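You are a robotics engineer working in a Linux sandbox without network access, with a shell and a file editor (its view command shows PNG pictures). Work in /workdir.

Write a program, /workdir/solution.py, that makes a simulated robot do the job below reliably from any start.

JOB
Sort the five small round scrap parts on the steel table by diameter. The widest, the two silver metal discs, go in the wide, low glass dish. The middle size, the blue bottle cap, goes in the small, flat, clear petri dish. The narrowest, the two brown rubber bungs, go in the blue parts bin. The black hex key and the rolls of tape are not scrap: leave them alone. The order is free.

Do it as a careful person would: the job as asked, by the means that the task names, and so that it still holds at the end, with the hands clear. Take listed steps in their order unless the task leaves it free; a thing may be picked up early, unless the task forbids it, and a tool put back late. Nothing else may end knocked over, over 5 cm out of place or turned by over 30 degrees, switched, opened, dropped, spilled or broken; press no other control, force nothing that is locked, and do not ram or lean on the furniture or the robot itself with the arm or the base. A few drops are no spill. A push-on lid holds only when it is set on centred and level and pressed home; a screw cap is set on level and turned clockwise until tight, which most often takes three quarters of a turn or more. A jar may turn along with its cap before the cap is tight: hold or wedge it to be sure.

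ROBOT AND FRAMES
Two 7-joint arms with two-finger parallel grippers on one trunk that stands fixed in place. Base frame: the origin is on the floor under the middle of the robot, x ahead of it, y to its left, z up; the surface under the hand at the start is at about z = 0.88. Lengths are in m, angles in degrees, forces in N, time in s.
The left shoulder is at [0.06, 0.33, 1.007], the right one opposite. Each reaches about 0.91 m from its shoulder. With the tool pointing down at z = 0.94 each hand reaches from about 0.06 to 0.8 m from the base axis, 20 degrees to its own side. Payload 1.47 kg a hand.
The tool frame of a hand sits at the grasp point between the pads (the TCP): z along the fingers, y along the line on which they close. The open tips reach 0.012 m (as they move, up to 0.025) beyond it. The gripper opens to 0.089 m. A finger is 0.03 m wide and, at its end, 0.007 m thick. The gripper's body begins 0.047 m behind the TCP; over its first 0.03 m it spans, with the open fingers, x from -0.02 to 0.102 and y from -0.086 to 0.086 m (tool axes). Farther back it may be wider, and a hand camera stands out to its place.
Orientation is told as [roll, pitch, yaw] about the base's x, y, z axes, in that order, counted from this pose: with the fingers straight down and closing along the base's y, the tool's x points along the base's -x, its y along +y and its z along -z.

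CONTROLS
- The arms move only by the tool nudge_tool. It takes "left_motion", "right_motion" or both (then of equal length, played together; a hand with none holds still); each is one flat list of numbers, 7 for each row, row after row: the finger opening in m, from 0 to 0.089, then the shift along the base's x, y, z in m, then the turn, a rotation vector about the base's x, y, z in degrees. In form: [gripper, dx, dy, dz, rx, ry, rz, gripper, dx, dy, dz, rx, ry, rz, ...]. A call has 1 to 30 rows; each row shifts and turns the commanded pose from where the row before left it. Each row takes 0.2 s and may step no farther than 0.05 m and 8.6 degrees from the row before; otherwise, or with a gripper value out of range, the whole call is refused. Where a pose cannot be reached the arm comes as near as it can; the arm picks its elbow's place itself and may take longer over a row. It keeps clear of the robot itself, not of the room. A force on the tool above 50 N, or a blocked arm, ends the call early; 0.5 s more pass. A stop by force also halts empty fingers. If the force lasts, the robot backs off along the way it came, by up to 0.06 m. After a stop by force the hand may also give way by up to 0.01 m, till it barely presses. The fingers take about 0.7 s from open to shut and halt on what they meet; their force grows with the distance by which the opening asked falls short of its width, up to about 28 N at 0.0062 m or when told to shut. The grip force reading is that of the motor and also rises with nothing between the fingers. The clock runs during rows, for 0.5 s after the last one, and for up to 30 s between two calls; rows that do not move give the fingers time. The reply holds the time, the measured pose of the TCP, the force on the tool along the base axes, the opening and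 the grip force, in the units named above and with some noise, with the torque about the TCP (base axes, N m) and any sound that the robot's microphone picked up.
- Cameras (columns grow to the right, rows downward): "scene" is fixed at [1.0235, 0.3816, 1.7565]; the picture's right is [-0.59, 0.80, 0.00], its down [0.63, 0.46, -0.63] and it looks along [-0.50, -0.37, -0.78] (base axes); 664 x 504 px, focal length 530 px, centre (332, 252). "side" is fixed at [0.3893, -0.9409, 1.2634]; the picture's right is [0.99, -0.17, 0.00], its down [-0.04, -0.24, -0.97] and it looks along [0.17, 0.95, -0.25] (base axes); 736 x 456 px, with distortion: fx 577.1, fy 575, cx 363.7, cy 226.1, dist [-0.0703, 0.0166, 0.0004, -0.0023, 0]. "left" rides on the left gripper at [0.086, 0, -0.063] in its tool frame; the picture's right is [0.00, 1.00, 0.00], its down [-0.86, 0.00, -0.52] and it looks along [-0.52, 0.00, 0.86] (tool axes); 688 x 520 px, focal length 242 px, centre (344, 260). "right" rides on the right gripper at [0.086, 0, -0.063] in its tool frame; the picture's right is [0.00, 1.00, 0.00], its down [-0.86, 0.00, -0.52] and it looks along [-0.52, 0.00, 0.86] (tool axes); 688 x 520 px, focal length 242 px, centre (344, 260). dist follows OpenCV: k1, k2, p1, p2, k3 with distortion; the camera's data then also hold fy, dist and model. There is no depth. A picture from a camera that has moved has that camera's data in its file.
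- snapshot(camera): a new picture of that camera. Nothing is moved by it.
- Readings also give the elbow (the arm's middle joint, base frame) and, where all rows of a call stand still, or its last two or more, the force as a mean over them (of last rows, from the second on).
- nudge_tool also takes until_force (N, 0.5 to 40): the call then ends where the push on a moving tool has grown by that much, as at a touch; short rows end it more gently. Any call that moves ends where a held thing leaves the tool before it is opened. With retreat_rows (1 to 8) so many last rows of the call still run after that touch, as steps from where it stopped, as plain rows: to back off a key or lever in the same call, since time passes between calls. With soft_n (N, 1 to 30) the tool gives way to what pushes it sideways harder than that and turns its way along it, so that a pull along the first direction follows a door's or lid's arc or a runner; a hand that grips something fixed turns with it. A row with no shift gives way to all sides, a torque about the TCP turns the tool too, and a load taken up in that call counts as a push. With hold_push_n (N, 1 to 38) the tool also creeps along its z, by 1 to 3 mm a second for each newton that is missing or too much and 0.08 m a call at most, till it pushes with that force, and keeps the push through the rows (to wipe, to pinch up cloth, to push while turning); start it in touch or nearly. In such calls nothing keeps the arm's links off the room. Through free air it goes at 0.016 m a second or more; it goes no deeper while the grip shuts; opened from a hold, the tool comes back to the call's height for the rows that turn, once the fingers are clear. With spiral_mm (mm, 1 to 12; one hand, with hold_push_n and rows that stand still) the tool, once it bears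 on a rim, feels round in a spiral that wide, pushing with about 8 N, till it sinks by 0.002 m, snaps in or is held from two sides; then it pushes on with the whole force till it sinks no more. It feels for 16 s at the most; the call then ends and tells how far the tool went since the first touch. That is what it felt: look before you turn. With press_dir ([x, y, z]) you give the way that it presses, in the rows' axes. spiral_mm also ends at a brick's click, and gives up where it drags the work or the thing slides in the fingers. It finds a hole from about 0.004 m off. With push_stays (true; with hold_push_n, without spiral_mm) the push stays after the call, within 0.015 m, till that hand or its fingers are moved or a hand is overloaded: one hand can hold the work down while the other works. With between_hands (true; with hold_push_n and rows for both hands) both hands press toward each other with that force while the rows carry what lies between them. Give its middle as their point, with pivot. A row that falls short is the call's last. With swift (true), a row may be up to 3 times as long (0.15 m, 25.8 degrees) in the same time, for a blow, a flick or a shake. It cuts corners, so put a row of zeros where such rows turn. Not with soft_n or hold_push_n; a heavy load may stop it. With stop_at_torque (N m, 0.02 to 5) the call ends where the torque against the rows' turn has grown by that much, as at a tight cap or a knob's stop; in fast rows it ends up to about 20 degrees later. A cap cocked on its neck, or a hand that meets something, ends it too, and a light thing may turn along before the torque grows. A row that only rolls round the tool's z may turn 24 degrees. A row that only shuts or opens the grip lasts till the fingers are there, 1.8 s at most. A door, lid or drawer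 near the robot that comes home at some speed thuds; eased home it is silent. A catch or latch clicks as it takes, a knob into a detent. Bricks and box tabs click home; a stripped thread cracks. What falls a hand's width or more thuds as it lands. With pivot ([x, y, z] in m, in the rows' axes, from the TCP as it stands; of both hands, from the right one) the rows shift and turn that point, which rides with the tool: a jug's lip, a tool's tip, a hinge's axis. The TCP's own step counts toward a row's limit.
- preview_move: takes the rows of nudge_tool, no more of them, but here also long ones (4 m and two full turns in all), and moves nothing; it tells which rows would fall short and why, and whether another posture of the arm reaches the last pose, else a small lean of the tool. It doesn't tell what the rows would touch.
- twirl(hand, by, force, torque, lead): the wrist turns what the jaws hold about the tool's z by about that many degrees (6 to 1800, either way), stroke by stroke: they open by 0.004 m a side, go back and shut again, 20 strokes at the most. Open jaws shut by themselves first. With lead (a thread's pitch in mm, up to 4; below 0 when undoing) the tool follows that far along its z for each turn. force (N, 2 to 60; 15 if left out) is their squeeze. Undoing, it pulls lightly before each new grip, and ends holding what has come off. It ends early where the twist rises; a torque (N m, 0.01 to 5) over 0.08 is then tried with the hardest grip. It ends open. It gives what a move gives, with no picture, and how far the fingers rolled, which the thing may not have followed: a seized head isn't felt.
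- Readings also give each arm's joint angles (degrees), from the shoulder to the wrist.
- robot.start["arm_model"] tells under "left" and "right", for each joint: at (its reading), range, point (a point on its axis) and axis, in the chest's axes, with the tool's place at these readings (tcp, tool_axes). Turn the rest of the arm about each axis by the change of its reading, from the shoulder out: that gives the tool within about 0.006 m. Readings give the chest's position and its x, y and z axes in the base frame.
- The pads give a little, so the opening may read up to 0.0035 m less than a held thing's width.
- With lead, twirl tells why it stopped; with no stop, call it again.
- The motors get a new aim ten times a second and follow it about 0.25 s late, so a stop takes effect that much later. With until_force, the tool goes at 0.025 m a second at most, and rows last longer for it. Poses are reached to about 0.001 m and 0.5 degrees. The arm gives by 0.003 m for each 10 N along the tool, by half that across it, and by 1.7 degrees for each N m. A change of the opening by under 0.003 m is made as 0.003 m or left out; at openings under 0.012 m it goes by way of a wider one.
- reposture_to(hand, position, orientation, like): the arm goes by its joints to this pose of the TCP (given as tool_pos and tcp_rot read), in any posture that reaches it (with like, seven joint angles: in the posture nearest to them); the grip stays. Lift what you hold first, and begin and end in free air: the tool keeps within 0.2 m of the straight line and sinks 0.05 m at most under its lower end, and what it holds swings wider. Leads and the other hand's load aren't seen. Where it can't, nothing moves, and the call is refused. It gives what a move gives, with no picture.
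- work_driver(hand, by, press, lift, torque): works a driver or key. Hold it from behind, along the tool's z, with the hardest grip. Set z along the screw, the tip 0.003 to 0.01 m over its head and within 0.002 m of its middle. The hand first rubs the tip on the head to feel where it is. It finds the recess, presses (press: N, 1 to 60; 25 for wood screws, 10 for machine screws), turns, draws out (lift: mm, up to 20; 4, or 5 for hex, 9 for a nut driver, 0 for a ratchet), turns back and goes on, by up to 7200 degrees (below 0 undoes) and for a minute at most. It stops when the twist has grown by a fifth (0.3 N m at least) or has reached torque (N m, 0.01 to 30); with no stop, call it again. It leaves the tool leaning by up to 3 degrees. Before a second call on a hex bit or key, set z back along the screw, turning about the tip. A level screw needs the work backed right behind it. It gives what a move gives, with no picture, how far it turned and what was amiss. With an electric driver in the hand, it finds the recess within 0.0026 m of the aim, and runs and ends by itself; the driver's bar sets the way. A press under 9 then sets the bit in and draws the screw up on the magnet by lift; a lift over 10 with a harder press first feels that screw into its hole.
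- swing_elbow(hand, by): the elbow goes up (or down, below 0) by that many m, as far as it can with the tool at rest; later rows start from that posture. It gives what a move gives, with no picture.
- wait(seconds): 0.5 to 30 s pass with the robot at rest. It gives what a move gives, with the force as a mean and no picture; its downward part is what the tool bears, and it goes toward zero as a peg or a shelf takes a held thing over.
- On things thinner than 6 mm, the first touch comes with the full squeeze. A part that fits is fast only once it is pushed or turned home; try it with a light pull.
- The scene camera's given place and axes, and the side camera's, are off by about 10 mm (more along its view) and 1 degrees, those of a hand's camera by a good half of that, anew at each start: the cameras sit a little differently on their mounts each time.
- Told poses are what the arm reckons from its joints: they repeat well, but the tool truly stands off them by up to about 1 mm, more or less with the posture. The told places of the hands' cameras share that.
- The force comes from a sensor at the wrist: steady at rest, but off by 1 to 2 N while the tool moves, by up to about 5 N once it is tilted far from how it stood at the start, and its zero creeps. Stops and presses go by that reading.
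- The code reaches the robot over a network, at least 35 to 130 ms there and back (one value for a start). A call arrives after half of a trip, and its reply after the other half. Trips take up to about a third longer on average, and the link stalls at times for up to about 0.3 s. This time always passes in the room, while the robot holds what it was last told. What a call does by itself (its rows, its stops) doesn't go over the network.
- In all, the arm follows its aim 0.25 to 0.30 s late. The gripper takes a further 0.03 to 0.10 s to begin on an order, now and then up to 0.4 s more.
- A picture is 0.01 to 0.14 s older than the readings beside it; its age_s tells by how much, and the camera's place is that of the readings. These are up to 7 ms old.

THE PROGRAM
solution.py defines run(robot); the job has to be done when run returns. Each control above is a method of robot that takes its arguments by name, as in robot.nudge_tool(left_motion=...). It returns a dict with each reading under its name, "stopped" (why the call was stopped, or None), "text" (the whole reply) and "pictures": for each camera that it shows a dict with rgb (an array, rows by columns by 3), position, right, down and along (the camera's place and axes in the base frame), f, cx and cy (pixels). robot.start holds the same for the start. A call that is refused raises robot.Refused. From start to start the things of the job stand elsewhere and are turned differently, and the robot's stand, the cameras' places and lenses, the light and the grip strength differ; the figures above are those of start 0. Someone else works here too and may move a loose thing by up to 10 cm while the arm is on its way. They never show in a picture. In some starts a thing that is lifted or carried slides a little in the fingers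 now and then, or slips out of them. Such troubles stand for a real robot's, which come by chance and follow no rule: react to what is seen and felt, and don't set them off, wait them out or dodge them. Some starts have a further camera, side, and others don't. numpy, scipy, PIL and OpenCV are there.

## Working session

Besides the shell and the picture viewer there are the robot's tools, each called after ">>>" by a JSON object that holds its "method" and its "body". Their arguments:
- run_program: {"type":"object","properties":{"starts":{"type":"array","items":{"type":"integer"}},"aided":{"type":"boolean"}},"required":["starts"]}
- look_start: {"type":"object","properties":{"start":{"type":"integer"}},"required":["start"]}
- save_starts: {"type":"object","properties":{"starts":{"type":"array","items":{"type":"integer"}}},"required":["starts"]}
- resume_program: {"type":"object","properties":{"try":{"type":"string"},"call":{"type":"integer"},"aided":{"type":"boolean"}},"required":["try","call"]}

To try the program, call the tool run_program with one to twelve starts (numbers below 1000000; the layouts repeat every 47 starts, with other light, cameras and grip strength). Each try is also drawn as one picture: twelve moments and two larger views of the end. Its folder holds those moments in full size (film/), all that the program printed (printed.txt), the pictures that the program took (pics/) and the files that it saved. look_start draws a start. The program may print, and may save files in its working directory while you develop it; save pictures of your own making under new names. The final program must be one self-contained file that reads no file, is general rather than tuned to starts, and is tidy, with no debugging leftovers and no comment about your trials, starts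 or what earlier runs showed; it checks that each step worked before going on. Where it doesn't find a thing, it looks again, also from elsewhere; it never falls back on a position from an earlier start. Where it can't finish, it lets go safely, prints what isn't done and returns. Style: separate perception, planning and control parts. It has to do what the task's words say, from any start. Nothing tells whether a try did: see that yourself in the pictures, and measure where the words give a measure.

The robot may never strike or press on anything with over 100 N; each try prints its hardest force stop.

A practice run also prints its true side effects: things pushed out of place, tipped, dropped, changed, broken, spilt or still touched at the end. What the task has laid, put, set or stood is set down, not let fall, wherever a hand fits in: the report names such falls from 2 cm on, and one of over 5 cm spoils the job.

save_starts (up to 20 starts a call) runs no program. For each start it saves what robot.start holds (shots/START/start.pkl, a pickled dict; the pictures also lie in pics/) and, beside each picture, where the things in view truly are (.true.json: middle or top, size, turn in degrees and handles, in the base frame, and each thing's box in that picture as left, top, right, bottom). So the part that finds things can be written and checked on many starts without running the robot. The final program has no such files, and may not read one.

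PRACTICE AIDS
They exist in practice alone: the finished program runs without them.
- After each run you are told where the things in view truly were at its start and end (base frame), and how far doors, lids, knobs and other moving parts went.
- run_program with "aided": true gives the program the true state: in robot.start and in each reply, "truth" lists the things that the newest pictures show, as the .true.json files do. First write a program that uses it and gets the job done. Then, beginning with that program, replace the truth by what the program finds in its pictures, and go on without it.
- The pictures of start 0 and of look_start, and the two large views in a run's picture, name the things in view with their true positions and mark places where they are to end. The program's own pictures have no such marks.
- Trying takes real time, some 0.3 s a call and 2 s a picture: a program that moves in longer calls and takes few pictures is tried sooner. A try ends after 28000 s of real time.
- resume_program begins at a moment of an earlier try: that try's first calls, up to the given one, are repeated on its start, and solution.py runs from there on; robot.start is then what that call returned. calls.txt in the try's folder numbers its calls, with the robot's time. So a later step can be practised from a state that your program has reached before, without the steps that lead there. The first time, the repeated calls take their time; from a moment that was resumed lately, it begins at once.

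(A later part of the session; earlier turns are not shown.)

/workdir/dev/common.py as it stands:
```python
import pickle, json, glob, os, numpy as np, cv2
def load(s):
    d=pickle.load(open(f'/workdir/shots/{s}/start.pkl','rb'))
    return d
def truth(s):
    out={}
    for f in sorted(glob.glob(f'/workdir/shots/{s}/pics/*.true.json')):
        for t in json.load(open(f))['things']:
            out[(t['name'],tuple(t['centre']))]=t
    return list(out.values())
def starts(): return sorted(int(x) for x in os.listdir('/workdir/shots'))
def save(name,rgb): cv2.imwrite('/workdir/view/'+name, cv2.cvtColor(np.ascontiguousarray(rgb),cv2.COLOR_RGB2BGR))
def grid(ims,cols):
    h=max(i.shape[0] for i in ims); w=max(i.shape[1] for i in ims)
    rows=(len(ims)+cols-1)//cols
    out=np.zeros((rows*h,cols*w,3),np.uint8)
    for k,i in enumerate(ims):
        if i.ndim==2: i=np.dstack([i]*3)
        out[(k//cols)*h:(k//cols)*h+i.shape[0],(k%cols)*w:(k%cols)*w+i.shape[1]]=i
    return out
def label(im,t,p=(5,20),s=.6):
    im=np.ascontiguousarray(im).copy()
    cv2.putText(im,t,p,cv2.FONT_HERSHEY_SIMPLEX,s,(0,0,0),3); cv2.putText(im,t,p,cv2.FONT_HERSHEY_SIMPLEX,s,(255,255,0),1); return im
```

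View /workdir/view/scene0.png

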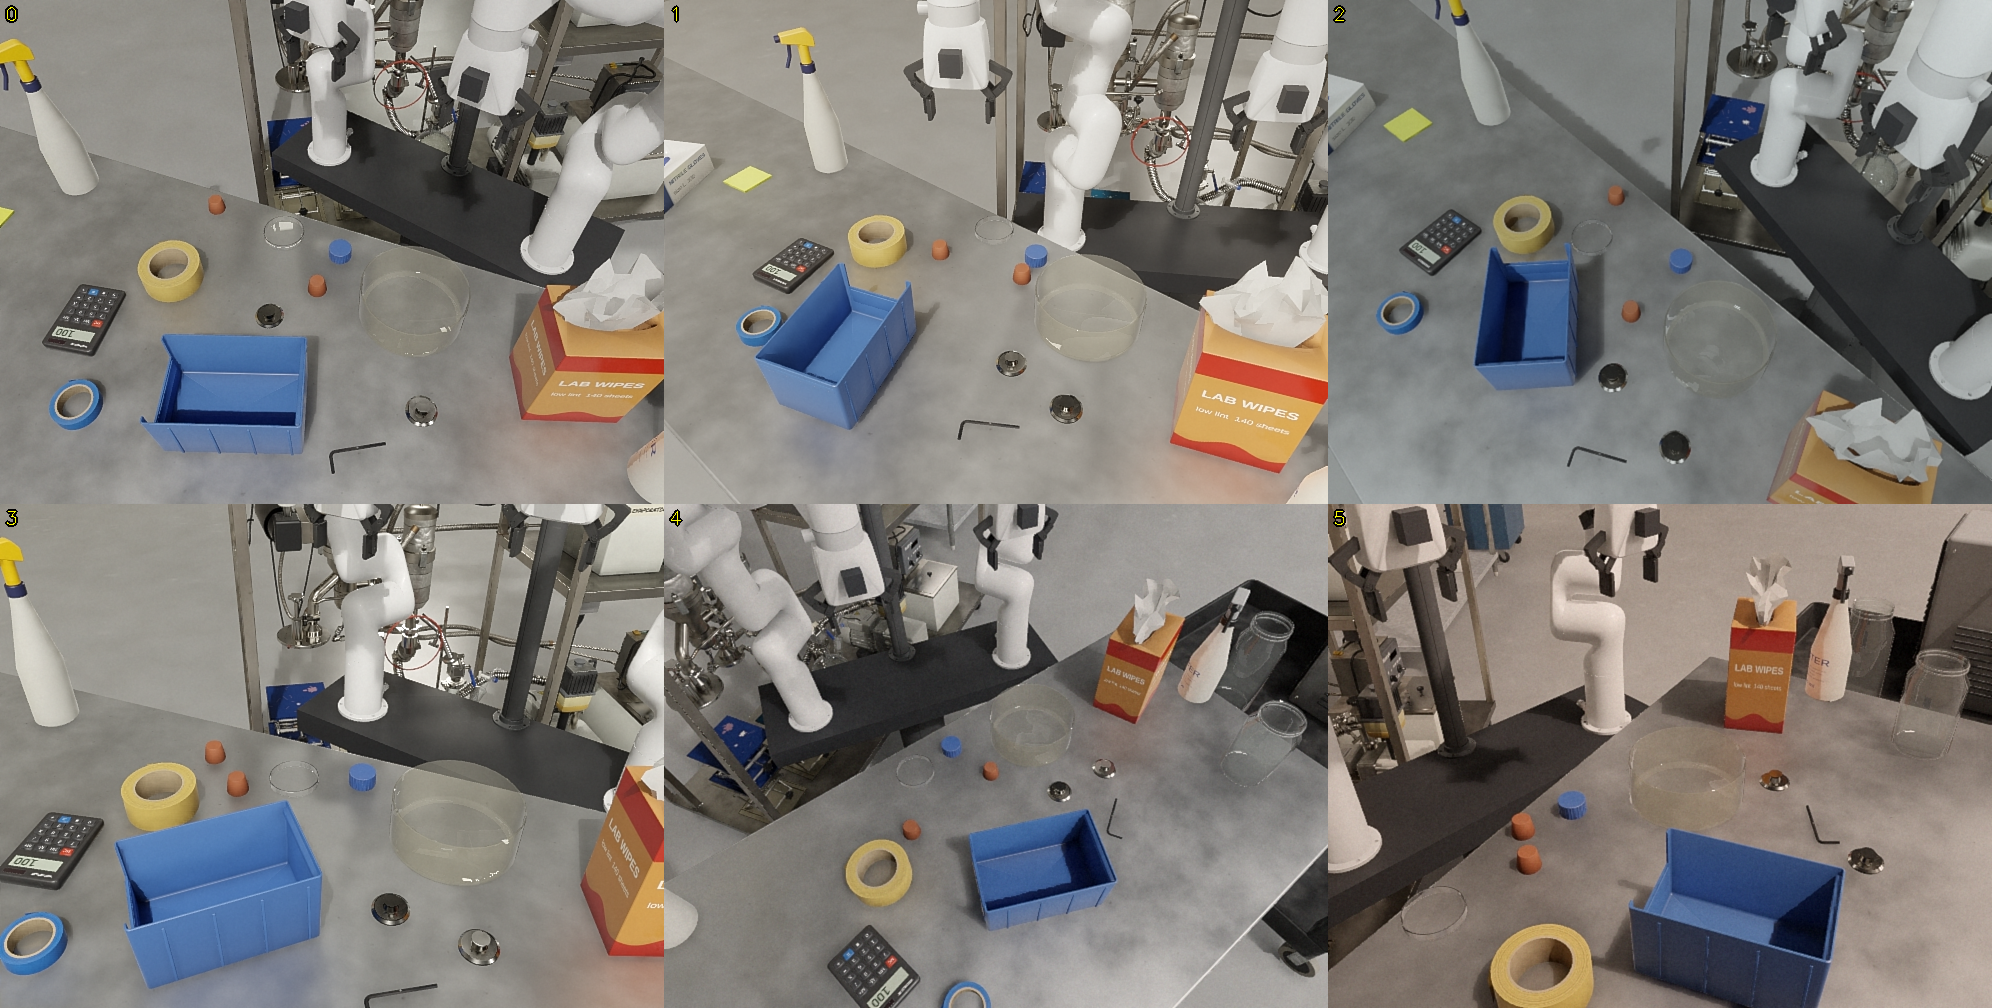

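View /workdir/view/scene6.png

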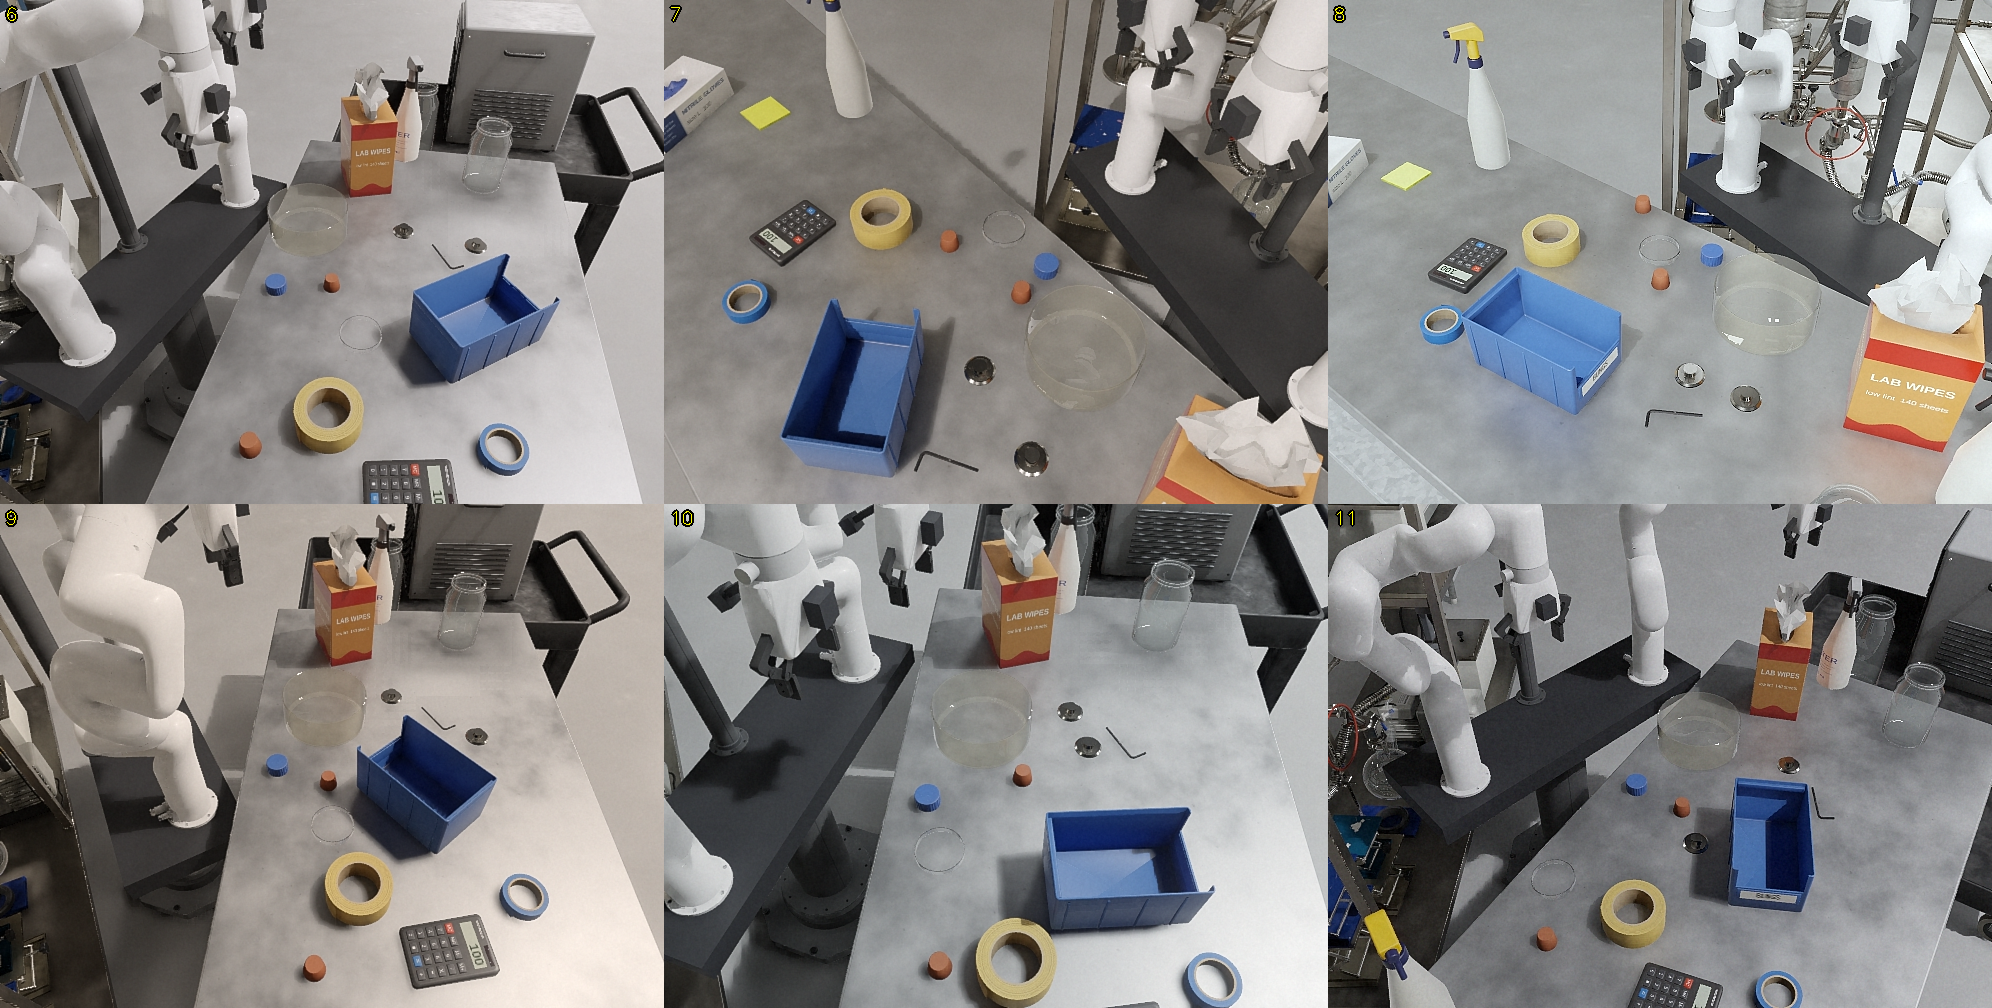

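View /workdir/view/scene12.png

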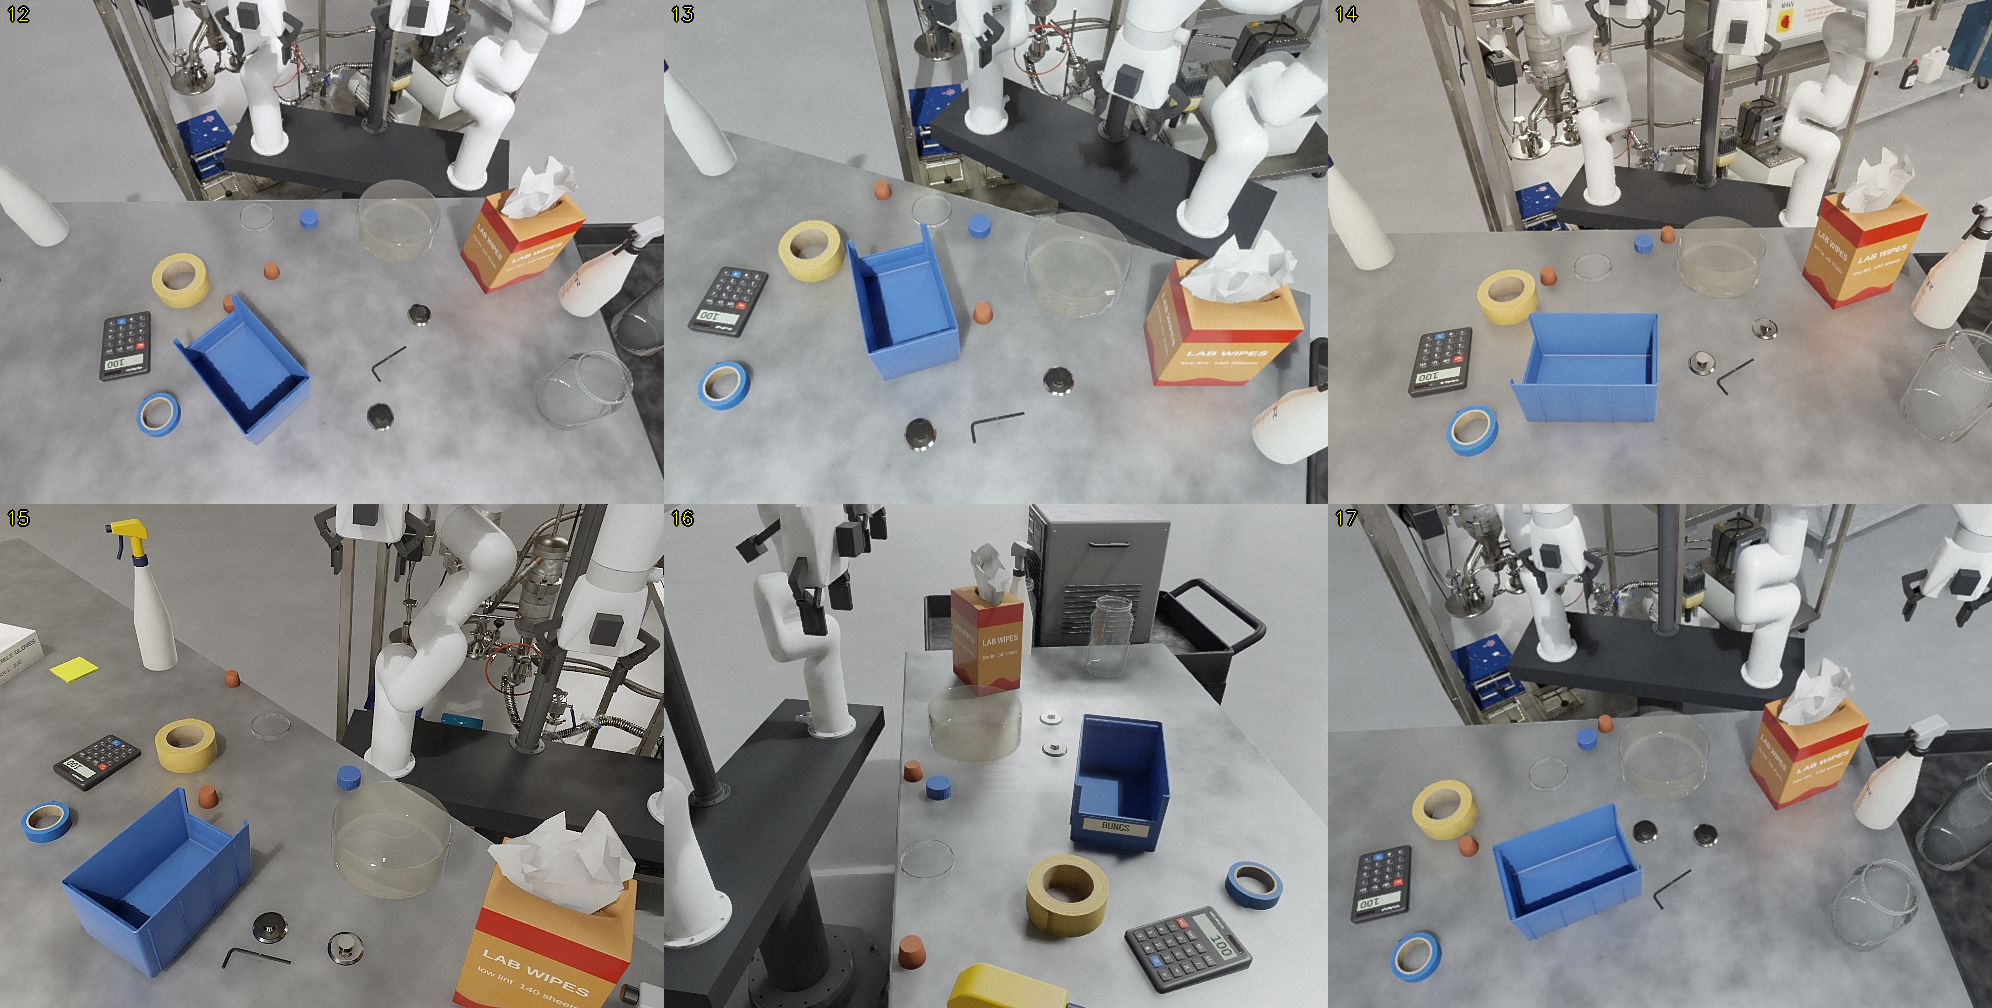

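```bash
cd /workdir/dev; python3 -c "
from common import *
save('hands.png',grid([label(load(s)['pictures'][c]['rgb'],str(s)+c) for s,c in [(1,'right'),(5,'right'),(9,'right'),(13,'left'),(16,'left'),(18,'left')]],3))
ims=[]
for s in [0,3,5,8,15,16]:
  for c in ['side']:
    ims.append(label(load(s)['pictures'][c]['rgb'],str(s)+c))
save('side.png',grid(ims,3))
"
```

```text
(no output)
```

View /workdir/view/hands.png

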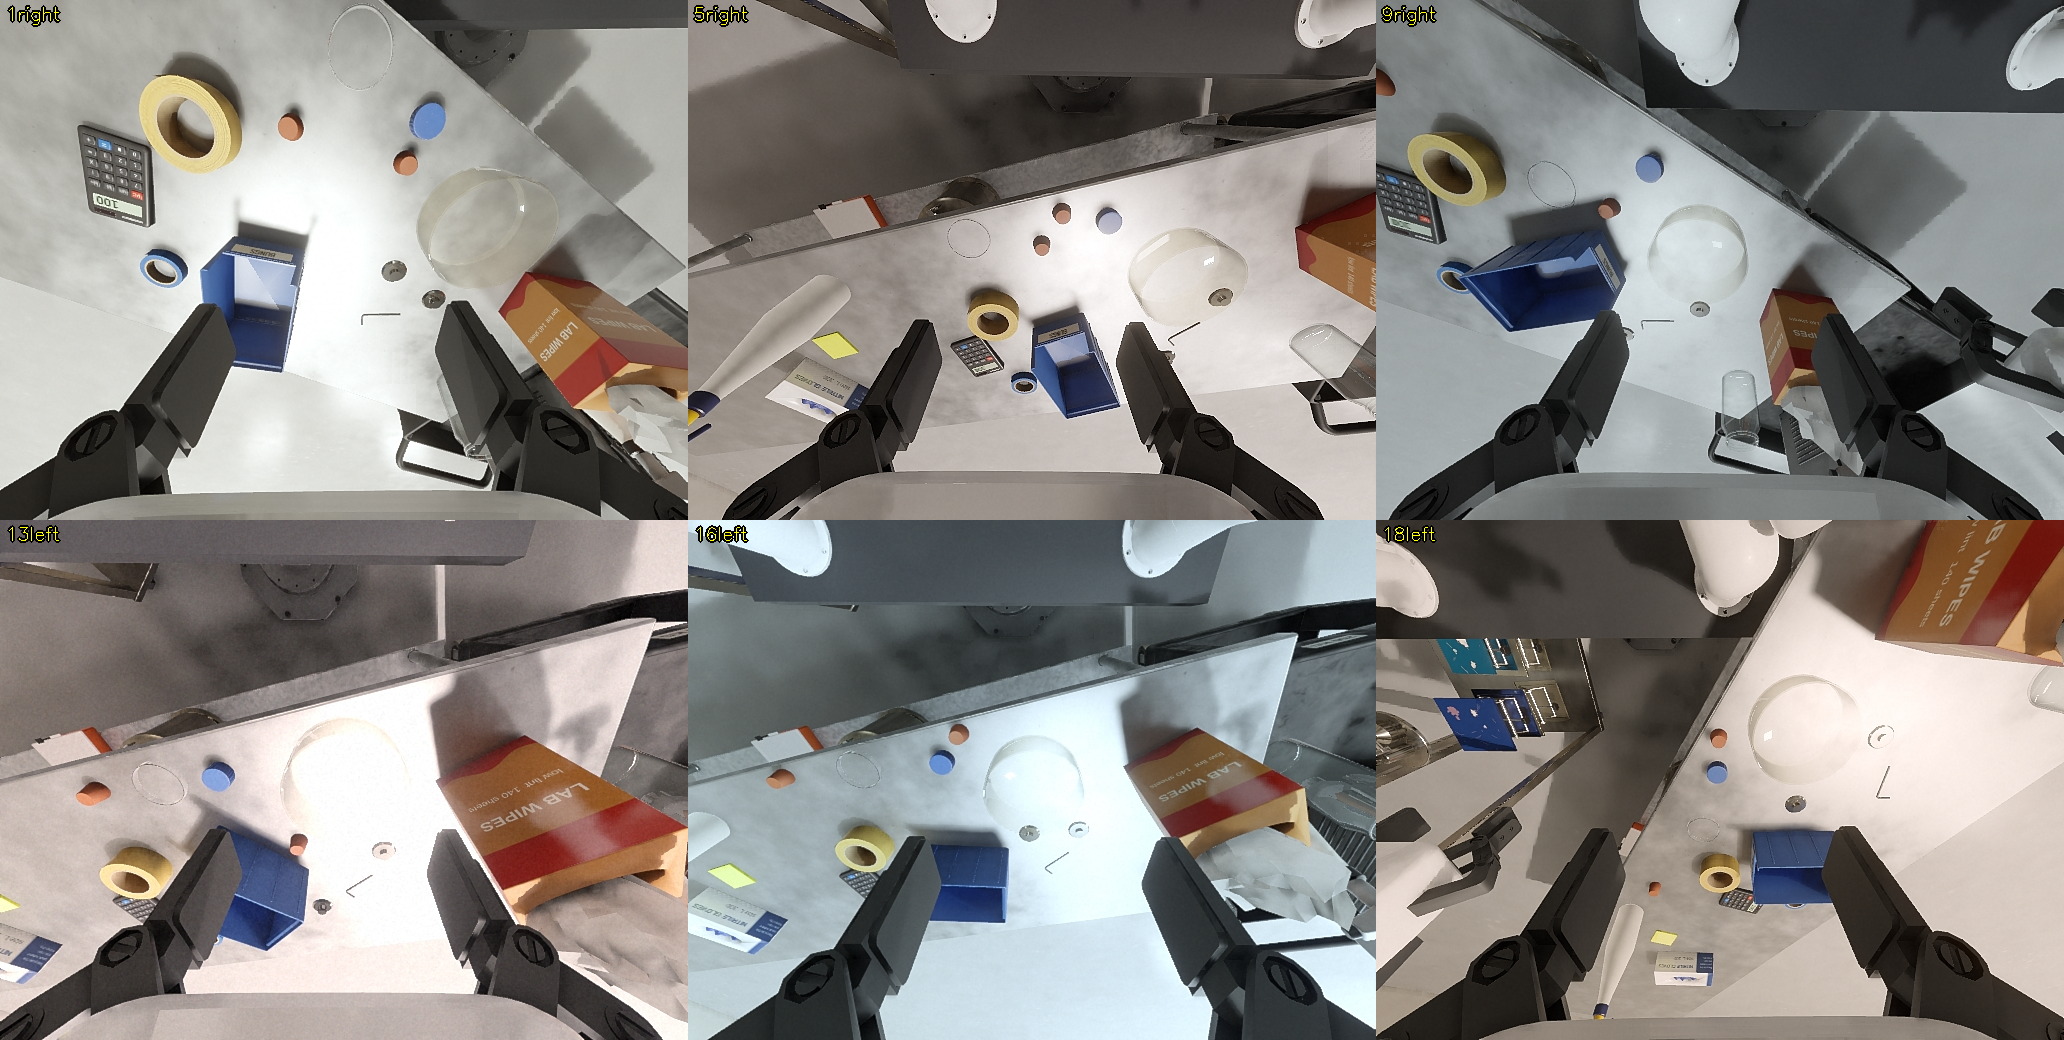

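View /workdir/view/side.png

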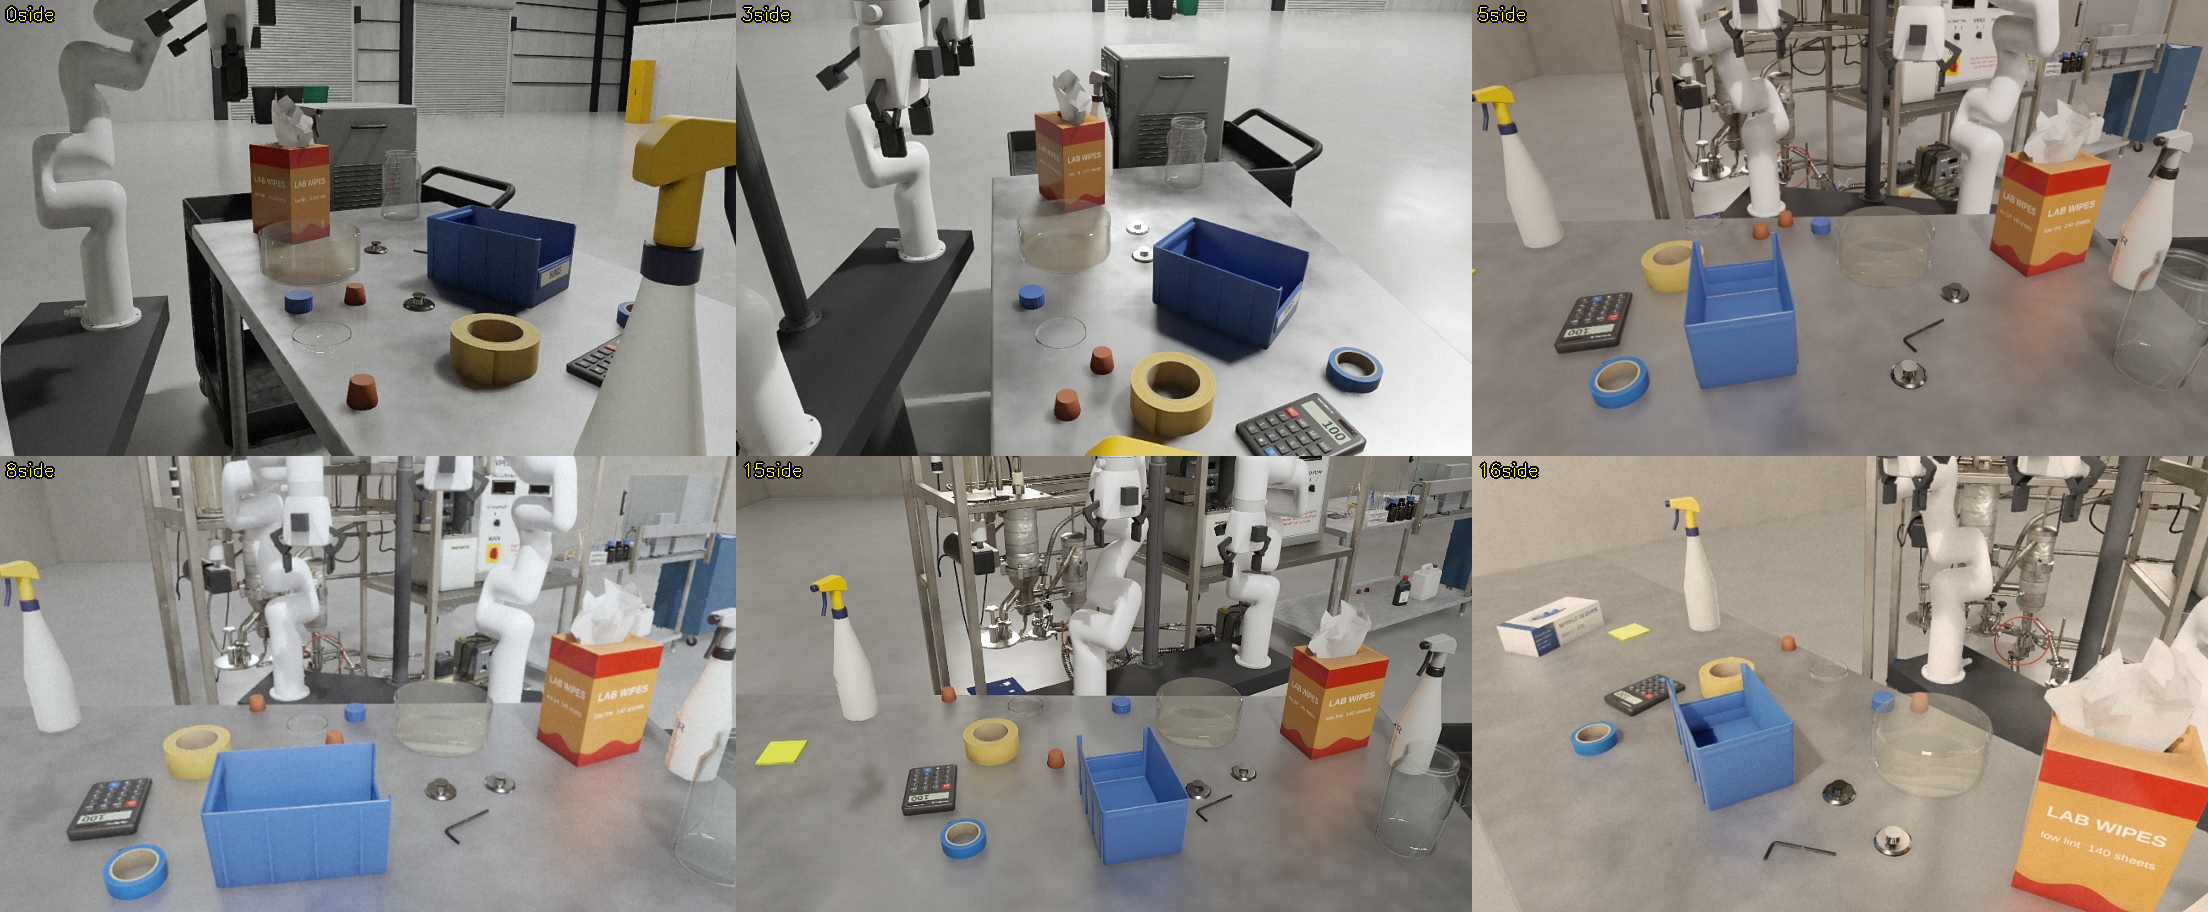

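>>> {"method": "save_starts", "body": {"starts": [20,21,22,23,24,25,26,27,28,29,30,31,32,33,34,47,48,49,50,51]}}

```text
shots/20: start.pkl, pics/000_scene.true.json, pics/000_right.true.json, pics/000_left.true.json, pics/000_side.true.json
shots/21: start.pkl, pics/000_scene.true.json, pics/000_right.true.json, pics/000_left.true.json, pics/000_side.true.json
shots/22: start.pkl, pics/000_scene.true.json, pics/000_right.true.json, pics/000_left.true.json, pics/000_side.true.json
shots/23: start.pkl, pics/000_scene.true.json, pics/000_right.true.json, pics/000_left.true.json, pics/000_side.true.json
shots/24: start.pkl, pics/000_scene.true.json, pics/000_right.true.json, pics/000_left.true.json, pics/000_side.true.json
shots/25: start.pkl, pics/000_scene.true.json, pics/000_right.true.json, pics/000_left.true.json, pics/000_side.true.json
shots/26: start.pkl, pics/000_scene.true.json, pics/000_right.true.json, pics/000_left.true.json, pics/000_side.true.json
shots/27: start.pkl, pics/000_scene.true.json, pics/000_right.true.json, pics/000_left.true.json, pics/000_side.true.json
shots/28: start.pkl, pics/000_scene.true.json, pics/000_right.true.json, pics/000_left.true.json, pics/000_side.true.json
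shots/29: start.pkl, pics/000_scene.true.json, pics/000_right.true.json, pics/000_left.true.json, pics/000_side.true.json
shots/30: start.pkl, pics/000_scene.true.json, pics/000_right.true.json, pics/000_left.true.json, pics/000_side.true.json
shots/31: start.pkl, pics/000_scene.true.json, pics/000_right.true.json, pics/000_left.true.json, pics/000_side.true.json
shots/32: start.pkl, pics/000_scene.true.json, pics/000_right.true.json, pics/000_left.true.json, pics/000_side.true.json
shots/33: start.pkl, pics/000_scene.true.json, pics/000_right.true.json, pics/000_left.true.json, pics/000_side.true.json
shots/34: start.pkl, pics/000_scene.true.json, pics/000_right.true.json, pics/000_left.true.json, pics/000_side.true.json
shots/47: start.pkl, pics/000_scene.true.json, pics/000_right.true.json, pics/000_left.true.json, pics/000_side.true.json
shots/48: start.pkl, pics/000_scene.true.json, pics/000_right.true.json, pics/000_left.true.json, pics/000_side.true.json
shots/49: start.pkl, pics/000_scene.true.json, pics/000_right.true.json, pics/000_left.true.json, pics/000_side.true.json
shots/50: start.pkl, pics/000_scene.true.json, pics/000_right.true.json, pics/000_left.true.json, pics/000_side.true.json
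shots/51: start.pkl, pics/000_scene.true.json, pics/000_right.true.json, pics/000_left.true.json, pics/000_side.true.json
```

```bash
cd /workdir; cat > solution.py <<'E'
import numpy as np, pickle, time
from scipy.spatial.transform import Rotation as Rot
R0=np.diag([-1.,1,-1])
def pose(r,h): return np.array(r[h+'_tool_pos']), Rot.from_euler('xyz',r[h+'_tcp_rot'],degrees=True).as_matrix()@R0
def run(robot):
    log=[]
    S={'r':robot.start}
    def go(h,p,R,g=0.089,**k):
        p0,Ra=pose(S['r'],h)
        d=np.array(p)-p0; w=Rot.from_matrix(R@Ra.T).as_rotvec(degrees=True)
        n=int(max(np.linalg.norm(d)/0.045,np.linalg.norm(w)/8,1)+1)
        rows=[g,*(d/n),*(w/n)]*n
        t=time.time()
        r=robot.nudge_tool(**{h+'_motion':[float(x) for x in rows]},**k)
        S['r']=r
        print('GO',h,p,n,r['time'],r['stopped'],r[h+'_tool_pos'],r[h+'_tcp_rot'],r[h+'_joint angles'],list(r['pictures']),time.time()-t)
        return r
    def snap(c,tag):
        r=robot.snapshot(camera=c); log.append((tag,c,r,S['r'])); return r
    def Rz(a): return Rot.from_euler('z',a,degrees=True).as_matrix()
    def Ry(a): return Rot.from_euler('y',a,degrees=True).as_matrix()
    def Rx(a): return Rot.from_euler('x',a,degrees=True).as_matrix()
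    print(dir(robot)); print(robot.start.get('truth'))
    r=robot.preview_move(right_motion=[0.089,0.2,0,-0.1,0,0,0, 0.089,0.3,0,0,0,0,0]); print(r)
    r=robot.preview_move(right_motion=[0.089,0.1,0,-0.1,0,0,0]); print(r)
    r=go('right',[0.45,-0.2,1.2],R0); print(r['text']); print(list(r))
    r=snap('right','a'); print(r['text']); print(list(r))
    # right camera looks along +y at the left gripper
    Rr=Rx(59)@Rz(-90)@R0
    print(Rr@np.array([-.52,0,.86]),Rr@np.array([.086,0,-.063]))
    go('left',[0.48,0.14,1.15],R0)
    Rr=Rx(59)@Rz(90)@R0
    print(Rr@np.array([-.52,0,.86]),Rr@np.array([.086,0,-.063]))
    go('right',[0.48,-0.10,1.22],Rr)
    snap('right','g0'); snap('scene','g0'); snap('side','g0')
    go('left',[0.48,0.14,1.15],Rz(45)@R0); snap('right','g45')
    go('left',[0.48,0.14,1.15],Rz(90)@R0); snap('right','g90'); snap('side','g90')
    for g in (0.055,0.036,0.02):
        go('left',[0.48,0.14,1.15],Rz(90)@R0,g); snap('right','g90_%g'%g); snap('left','own_%g'%g)
    go('left',[0.48,0.14,1.15],R0,0.036)
    go('left',[0.48,0.14,1.15],Rz(-90)@R0,0.036); snap('right','g-90')
    go('left',[0.48,0.14,1.15],R0)
    go('right',[0.45,-0.2,1.2],R0)
    go('left',[0.35,0.2,1.23],R0)
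    for tag,p,yaw in [('flange',[0.656,-0.037,1.0],-45),('bung',[0.552,0,0.96],0),('cap',[0.453,-0.014,0.96],0),('petri',[0.477,-0.147,0.96],0)]:
        go('right',[p[0],p[1],1.08],Rz(yaw)@R0)
        if tag=='flange': p=[0.64,-0.037,1.04]
        go('right',p,Rz(yaw)@R0); snap('right',tag)
        go('right',[p[0],p[1],1.08],Rz(yaw)@R0)
    go('right',[0.45,-0.2,1.2],R0)
    go('left',[0.6,0.24,1.15],Rz(0)@R0)
    go('left',[0.65,0.297,1.1],Rz(0)@R0)
    go('left',[0.65,0.297,0.94],Rz(0)@R0); snap('left','flange1')
    go('left',[0.62,0.27,0.93],Ry(-25)@R0); snap('left','flange2')
    pickle.dump(log,open('log.pkl','wb'))
E
```

```text
(no output)
```

>>> {"method": "run_program", "body": {"starts": [0], "aided": true}}

```text
start 0: the program ran to its end; ended at 51 s after 52 calls; force stops 0; side effects: wipes box was pushed out of place; picture: runs/003_start0/film.png
truly, at the start (base frame, m): blank flange middle [0.65, 0.297, 0.89], turned -45.0 degrees; crystallising dish middle [0.491, 0.18, 0.922], turned -45.0 degrees; blank flange middle [0.656, -0.037, 0.89], turned -118.0 degrees; cap middle [0.453, -0.014, 0.893], turned -45.0 degrees; petri dish middle [0.477, -0.147, 0.887], turned -99.0 degrees; rubber bung middle [0.552, 0.0, 0.895], turned -45.0 degrees; parts bin middle [0.833, 0.044, 0.942], turned 35.0 degrees; rubber bung middle [0.505, -0.321, 0.895], turned -32.0 degrees; lab wipes box middle [0.474, 0.469, 1.051], turned -56.0 degrees
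truly, at the end (base frame, m): blank flange middle [0.65, 0.297, 0.89], turned -45.0 degrees; crystallising dish middle [0.491, 0.18, 0.922], turned -45.0 degrees; blank flange middle [0.656, -0.037, 0.89], turned -118.0 degrees; cap middle [0.453, -0.014, 0.893], turned -45.0 degrees; petri dish middle [0.477, -0.147, 0.887], turned -99.0 degrees; rubber bung middle [0.552, 0.0, 0.895], turned -45.0 degrees; parts bin middle [0.833, 0.044, 0.942], turned 35.0 degrees; rubber bung middle [0.505, -0.321, 0.895], turned -32.0 degrees; hex key middle [0.778, 0.255, 0.882], turned -45.0 degrees; lab wipes box middle [0.531, 0.549, 1.051], turned -46.0 degrees; tall glass jar middle [0.783, 0.597, 0.975], turned -45.0 degrees; masking tape roll middle [0.7, -0.255, 0.904], turned -45.0 degrees; grey spray bottle middle [0.554, 0.671, 1.035], turned -61.0 degrees; grey spray bottle trigger middle [0.567, 0.645, 1.135], turned to -0.0 degrees (shut 0.0, open 20.0)
truly, parts that move: grey spray bottle trigger turns from 0 (shut) to 20 (open) degrees: -0 at the start, -0 to -0 on the way, -0 at the end
, 1.0402] [-0.1, 0.2, -45.2] [45.2, 49.2, -48.6, 41.8, 35.2, 99.0, -120.0] [] 1.2062561511993408
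GO right [0.64, -0.037, 1.08] 2 30.3 None [0.6396, -0.0367, 1.0631] [0.1, -0.1, -44.8] [34.6, 55.5, -43.1, 20.4, 36.4, 108.5, -115.3] [] 0.9018480777740479
GO right [0.552, 0, 1.08] 6 32.1 None [0.5522, -0.0004, 1.0795] [0.1, 0.0, -0.3] [59.9, 30.3, -41.3, 63.9, 19.6, 92.2, -156.3] [] 1.512876272201538
GO right [0.552, 0, 0.96] 3 33.5 None [0.5517, -0.0005, 0.9605] [0.1, 0.0, -0.2] [65.4, 29.8, -41.5, 85.5, 20.3, 72.4, -158.4] [] 1.1478374004364014
GO right [0.552, 0, 1.08] 3 35.5 None [0.5527, 0.0006, 1.0793] [-0.1, 0.1, 0.4] [59.6, 30.9, -41.2, 63.1, 19.7, 92.7, -156.8] [] 1.555562973022461
GO right [0.453, -0.014, 1.08] 3 36.7 None [0.4529, -0.014, 1.0794] [0.1, -0.1, -0.1] [80.2, 6.8, -44.6, 92.6, 4.8, 82.4, -144.7] [] 0.9569380283355713
GO right [0.453, -0.014, 0.96] 3 38.0 None [0.4528, -0.0138, 0.9603] [0.0, 0.0, -0.1] [82.2, 9.8, -46.1, 109.6, 7.9, 63.9, -146.9] [] 1.102966547012329
GO right [0.453, -0.014, 1.08] 3 39.3 None [0.4531, -0.0142, 1.0803] [0.0, -0.1, 0.0] [79.8, 6.9, -44.2, 92.2, 4.8, 82.7, -144.8] [] 0.9909687042236328
GO right [0.477, -0.147, 1.08] 3 41.3 None [0.4774, -0.1462, 1.0801] [0.0, 0.0, 0.0] [73.2, -6.5, -46.4, 103.2, -4.8, 81.3, -152.2] [] 1.6607933044433594
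GO right [0.477, -0.147, 0.96] 3 42.5 None [0.4768, -0.148, 0.9609] [-0.1, 0.1, 0.0] [76.8, -3.7, -52.2, 120.5, -3.3, 62.0, -153.8] [] 0.9981575012207031
GO right [0.477, -0.147, 1.08] 3 44.5 None [0.4777, -0.1472, 1.0789] [-0.1, 0.1, 0.1] [75.4, -6.8, -48.4, 103.4, -5.3, 81.3, -152.1] [] 1.6743946075439453
GO right [0.45, -0.2, 1.2] 3 45.7 None [0.4495, -0.1993, 1.2008] [0.0, -0.1, 0.1] [76.6, -12.4, -48.3, 86.0, -9.5, 102.1, -153.2] [] 1.247152328491211
GO left [0.6, 0.24, 1.15] 6 47.5 None [0.5993, 0.2404, 1.15] [-0.1, 0.1, 0.0] [158.8, -68.6, -46.0, 56.1, -94.8, 137.8, -138.4] [] 1.7851245403289795
GO left [0.65, 0.297, 1.1] 3 48.9 None [0.6506, 0.2973, 1.0997] [-0.1, -0.2, 0.1] [154.4, -72.4, -50.9, 54.0, -98.4, 131.4, -148.4] [] 1.4166035652160645
GO left [0.65, 0.297, 0.94] 4 50.3 None [0.6497, 0.2954, 0.9399] [-0.2, 0.0, 0.0] [142.6, -96.2, -54.0, 83.3, -102.2, 124.4, -139.8] [] 1.6045825481414795
GO left [0.62, 0.27, 0.93] 4 51.4 stopped in row 3 (left hand): the arm was blocked (forearm on something outside); the commanded pose is now the measured one [0.6446, 0.2906, 0.9419] [0.1, -5.7, 0.0] [138.7, -98.7, -54.4, 92.5, -103.8, 121.4, -137.2] [] 1.2309246063232422
```

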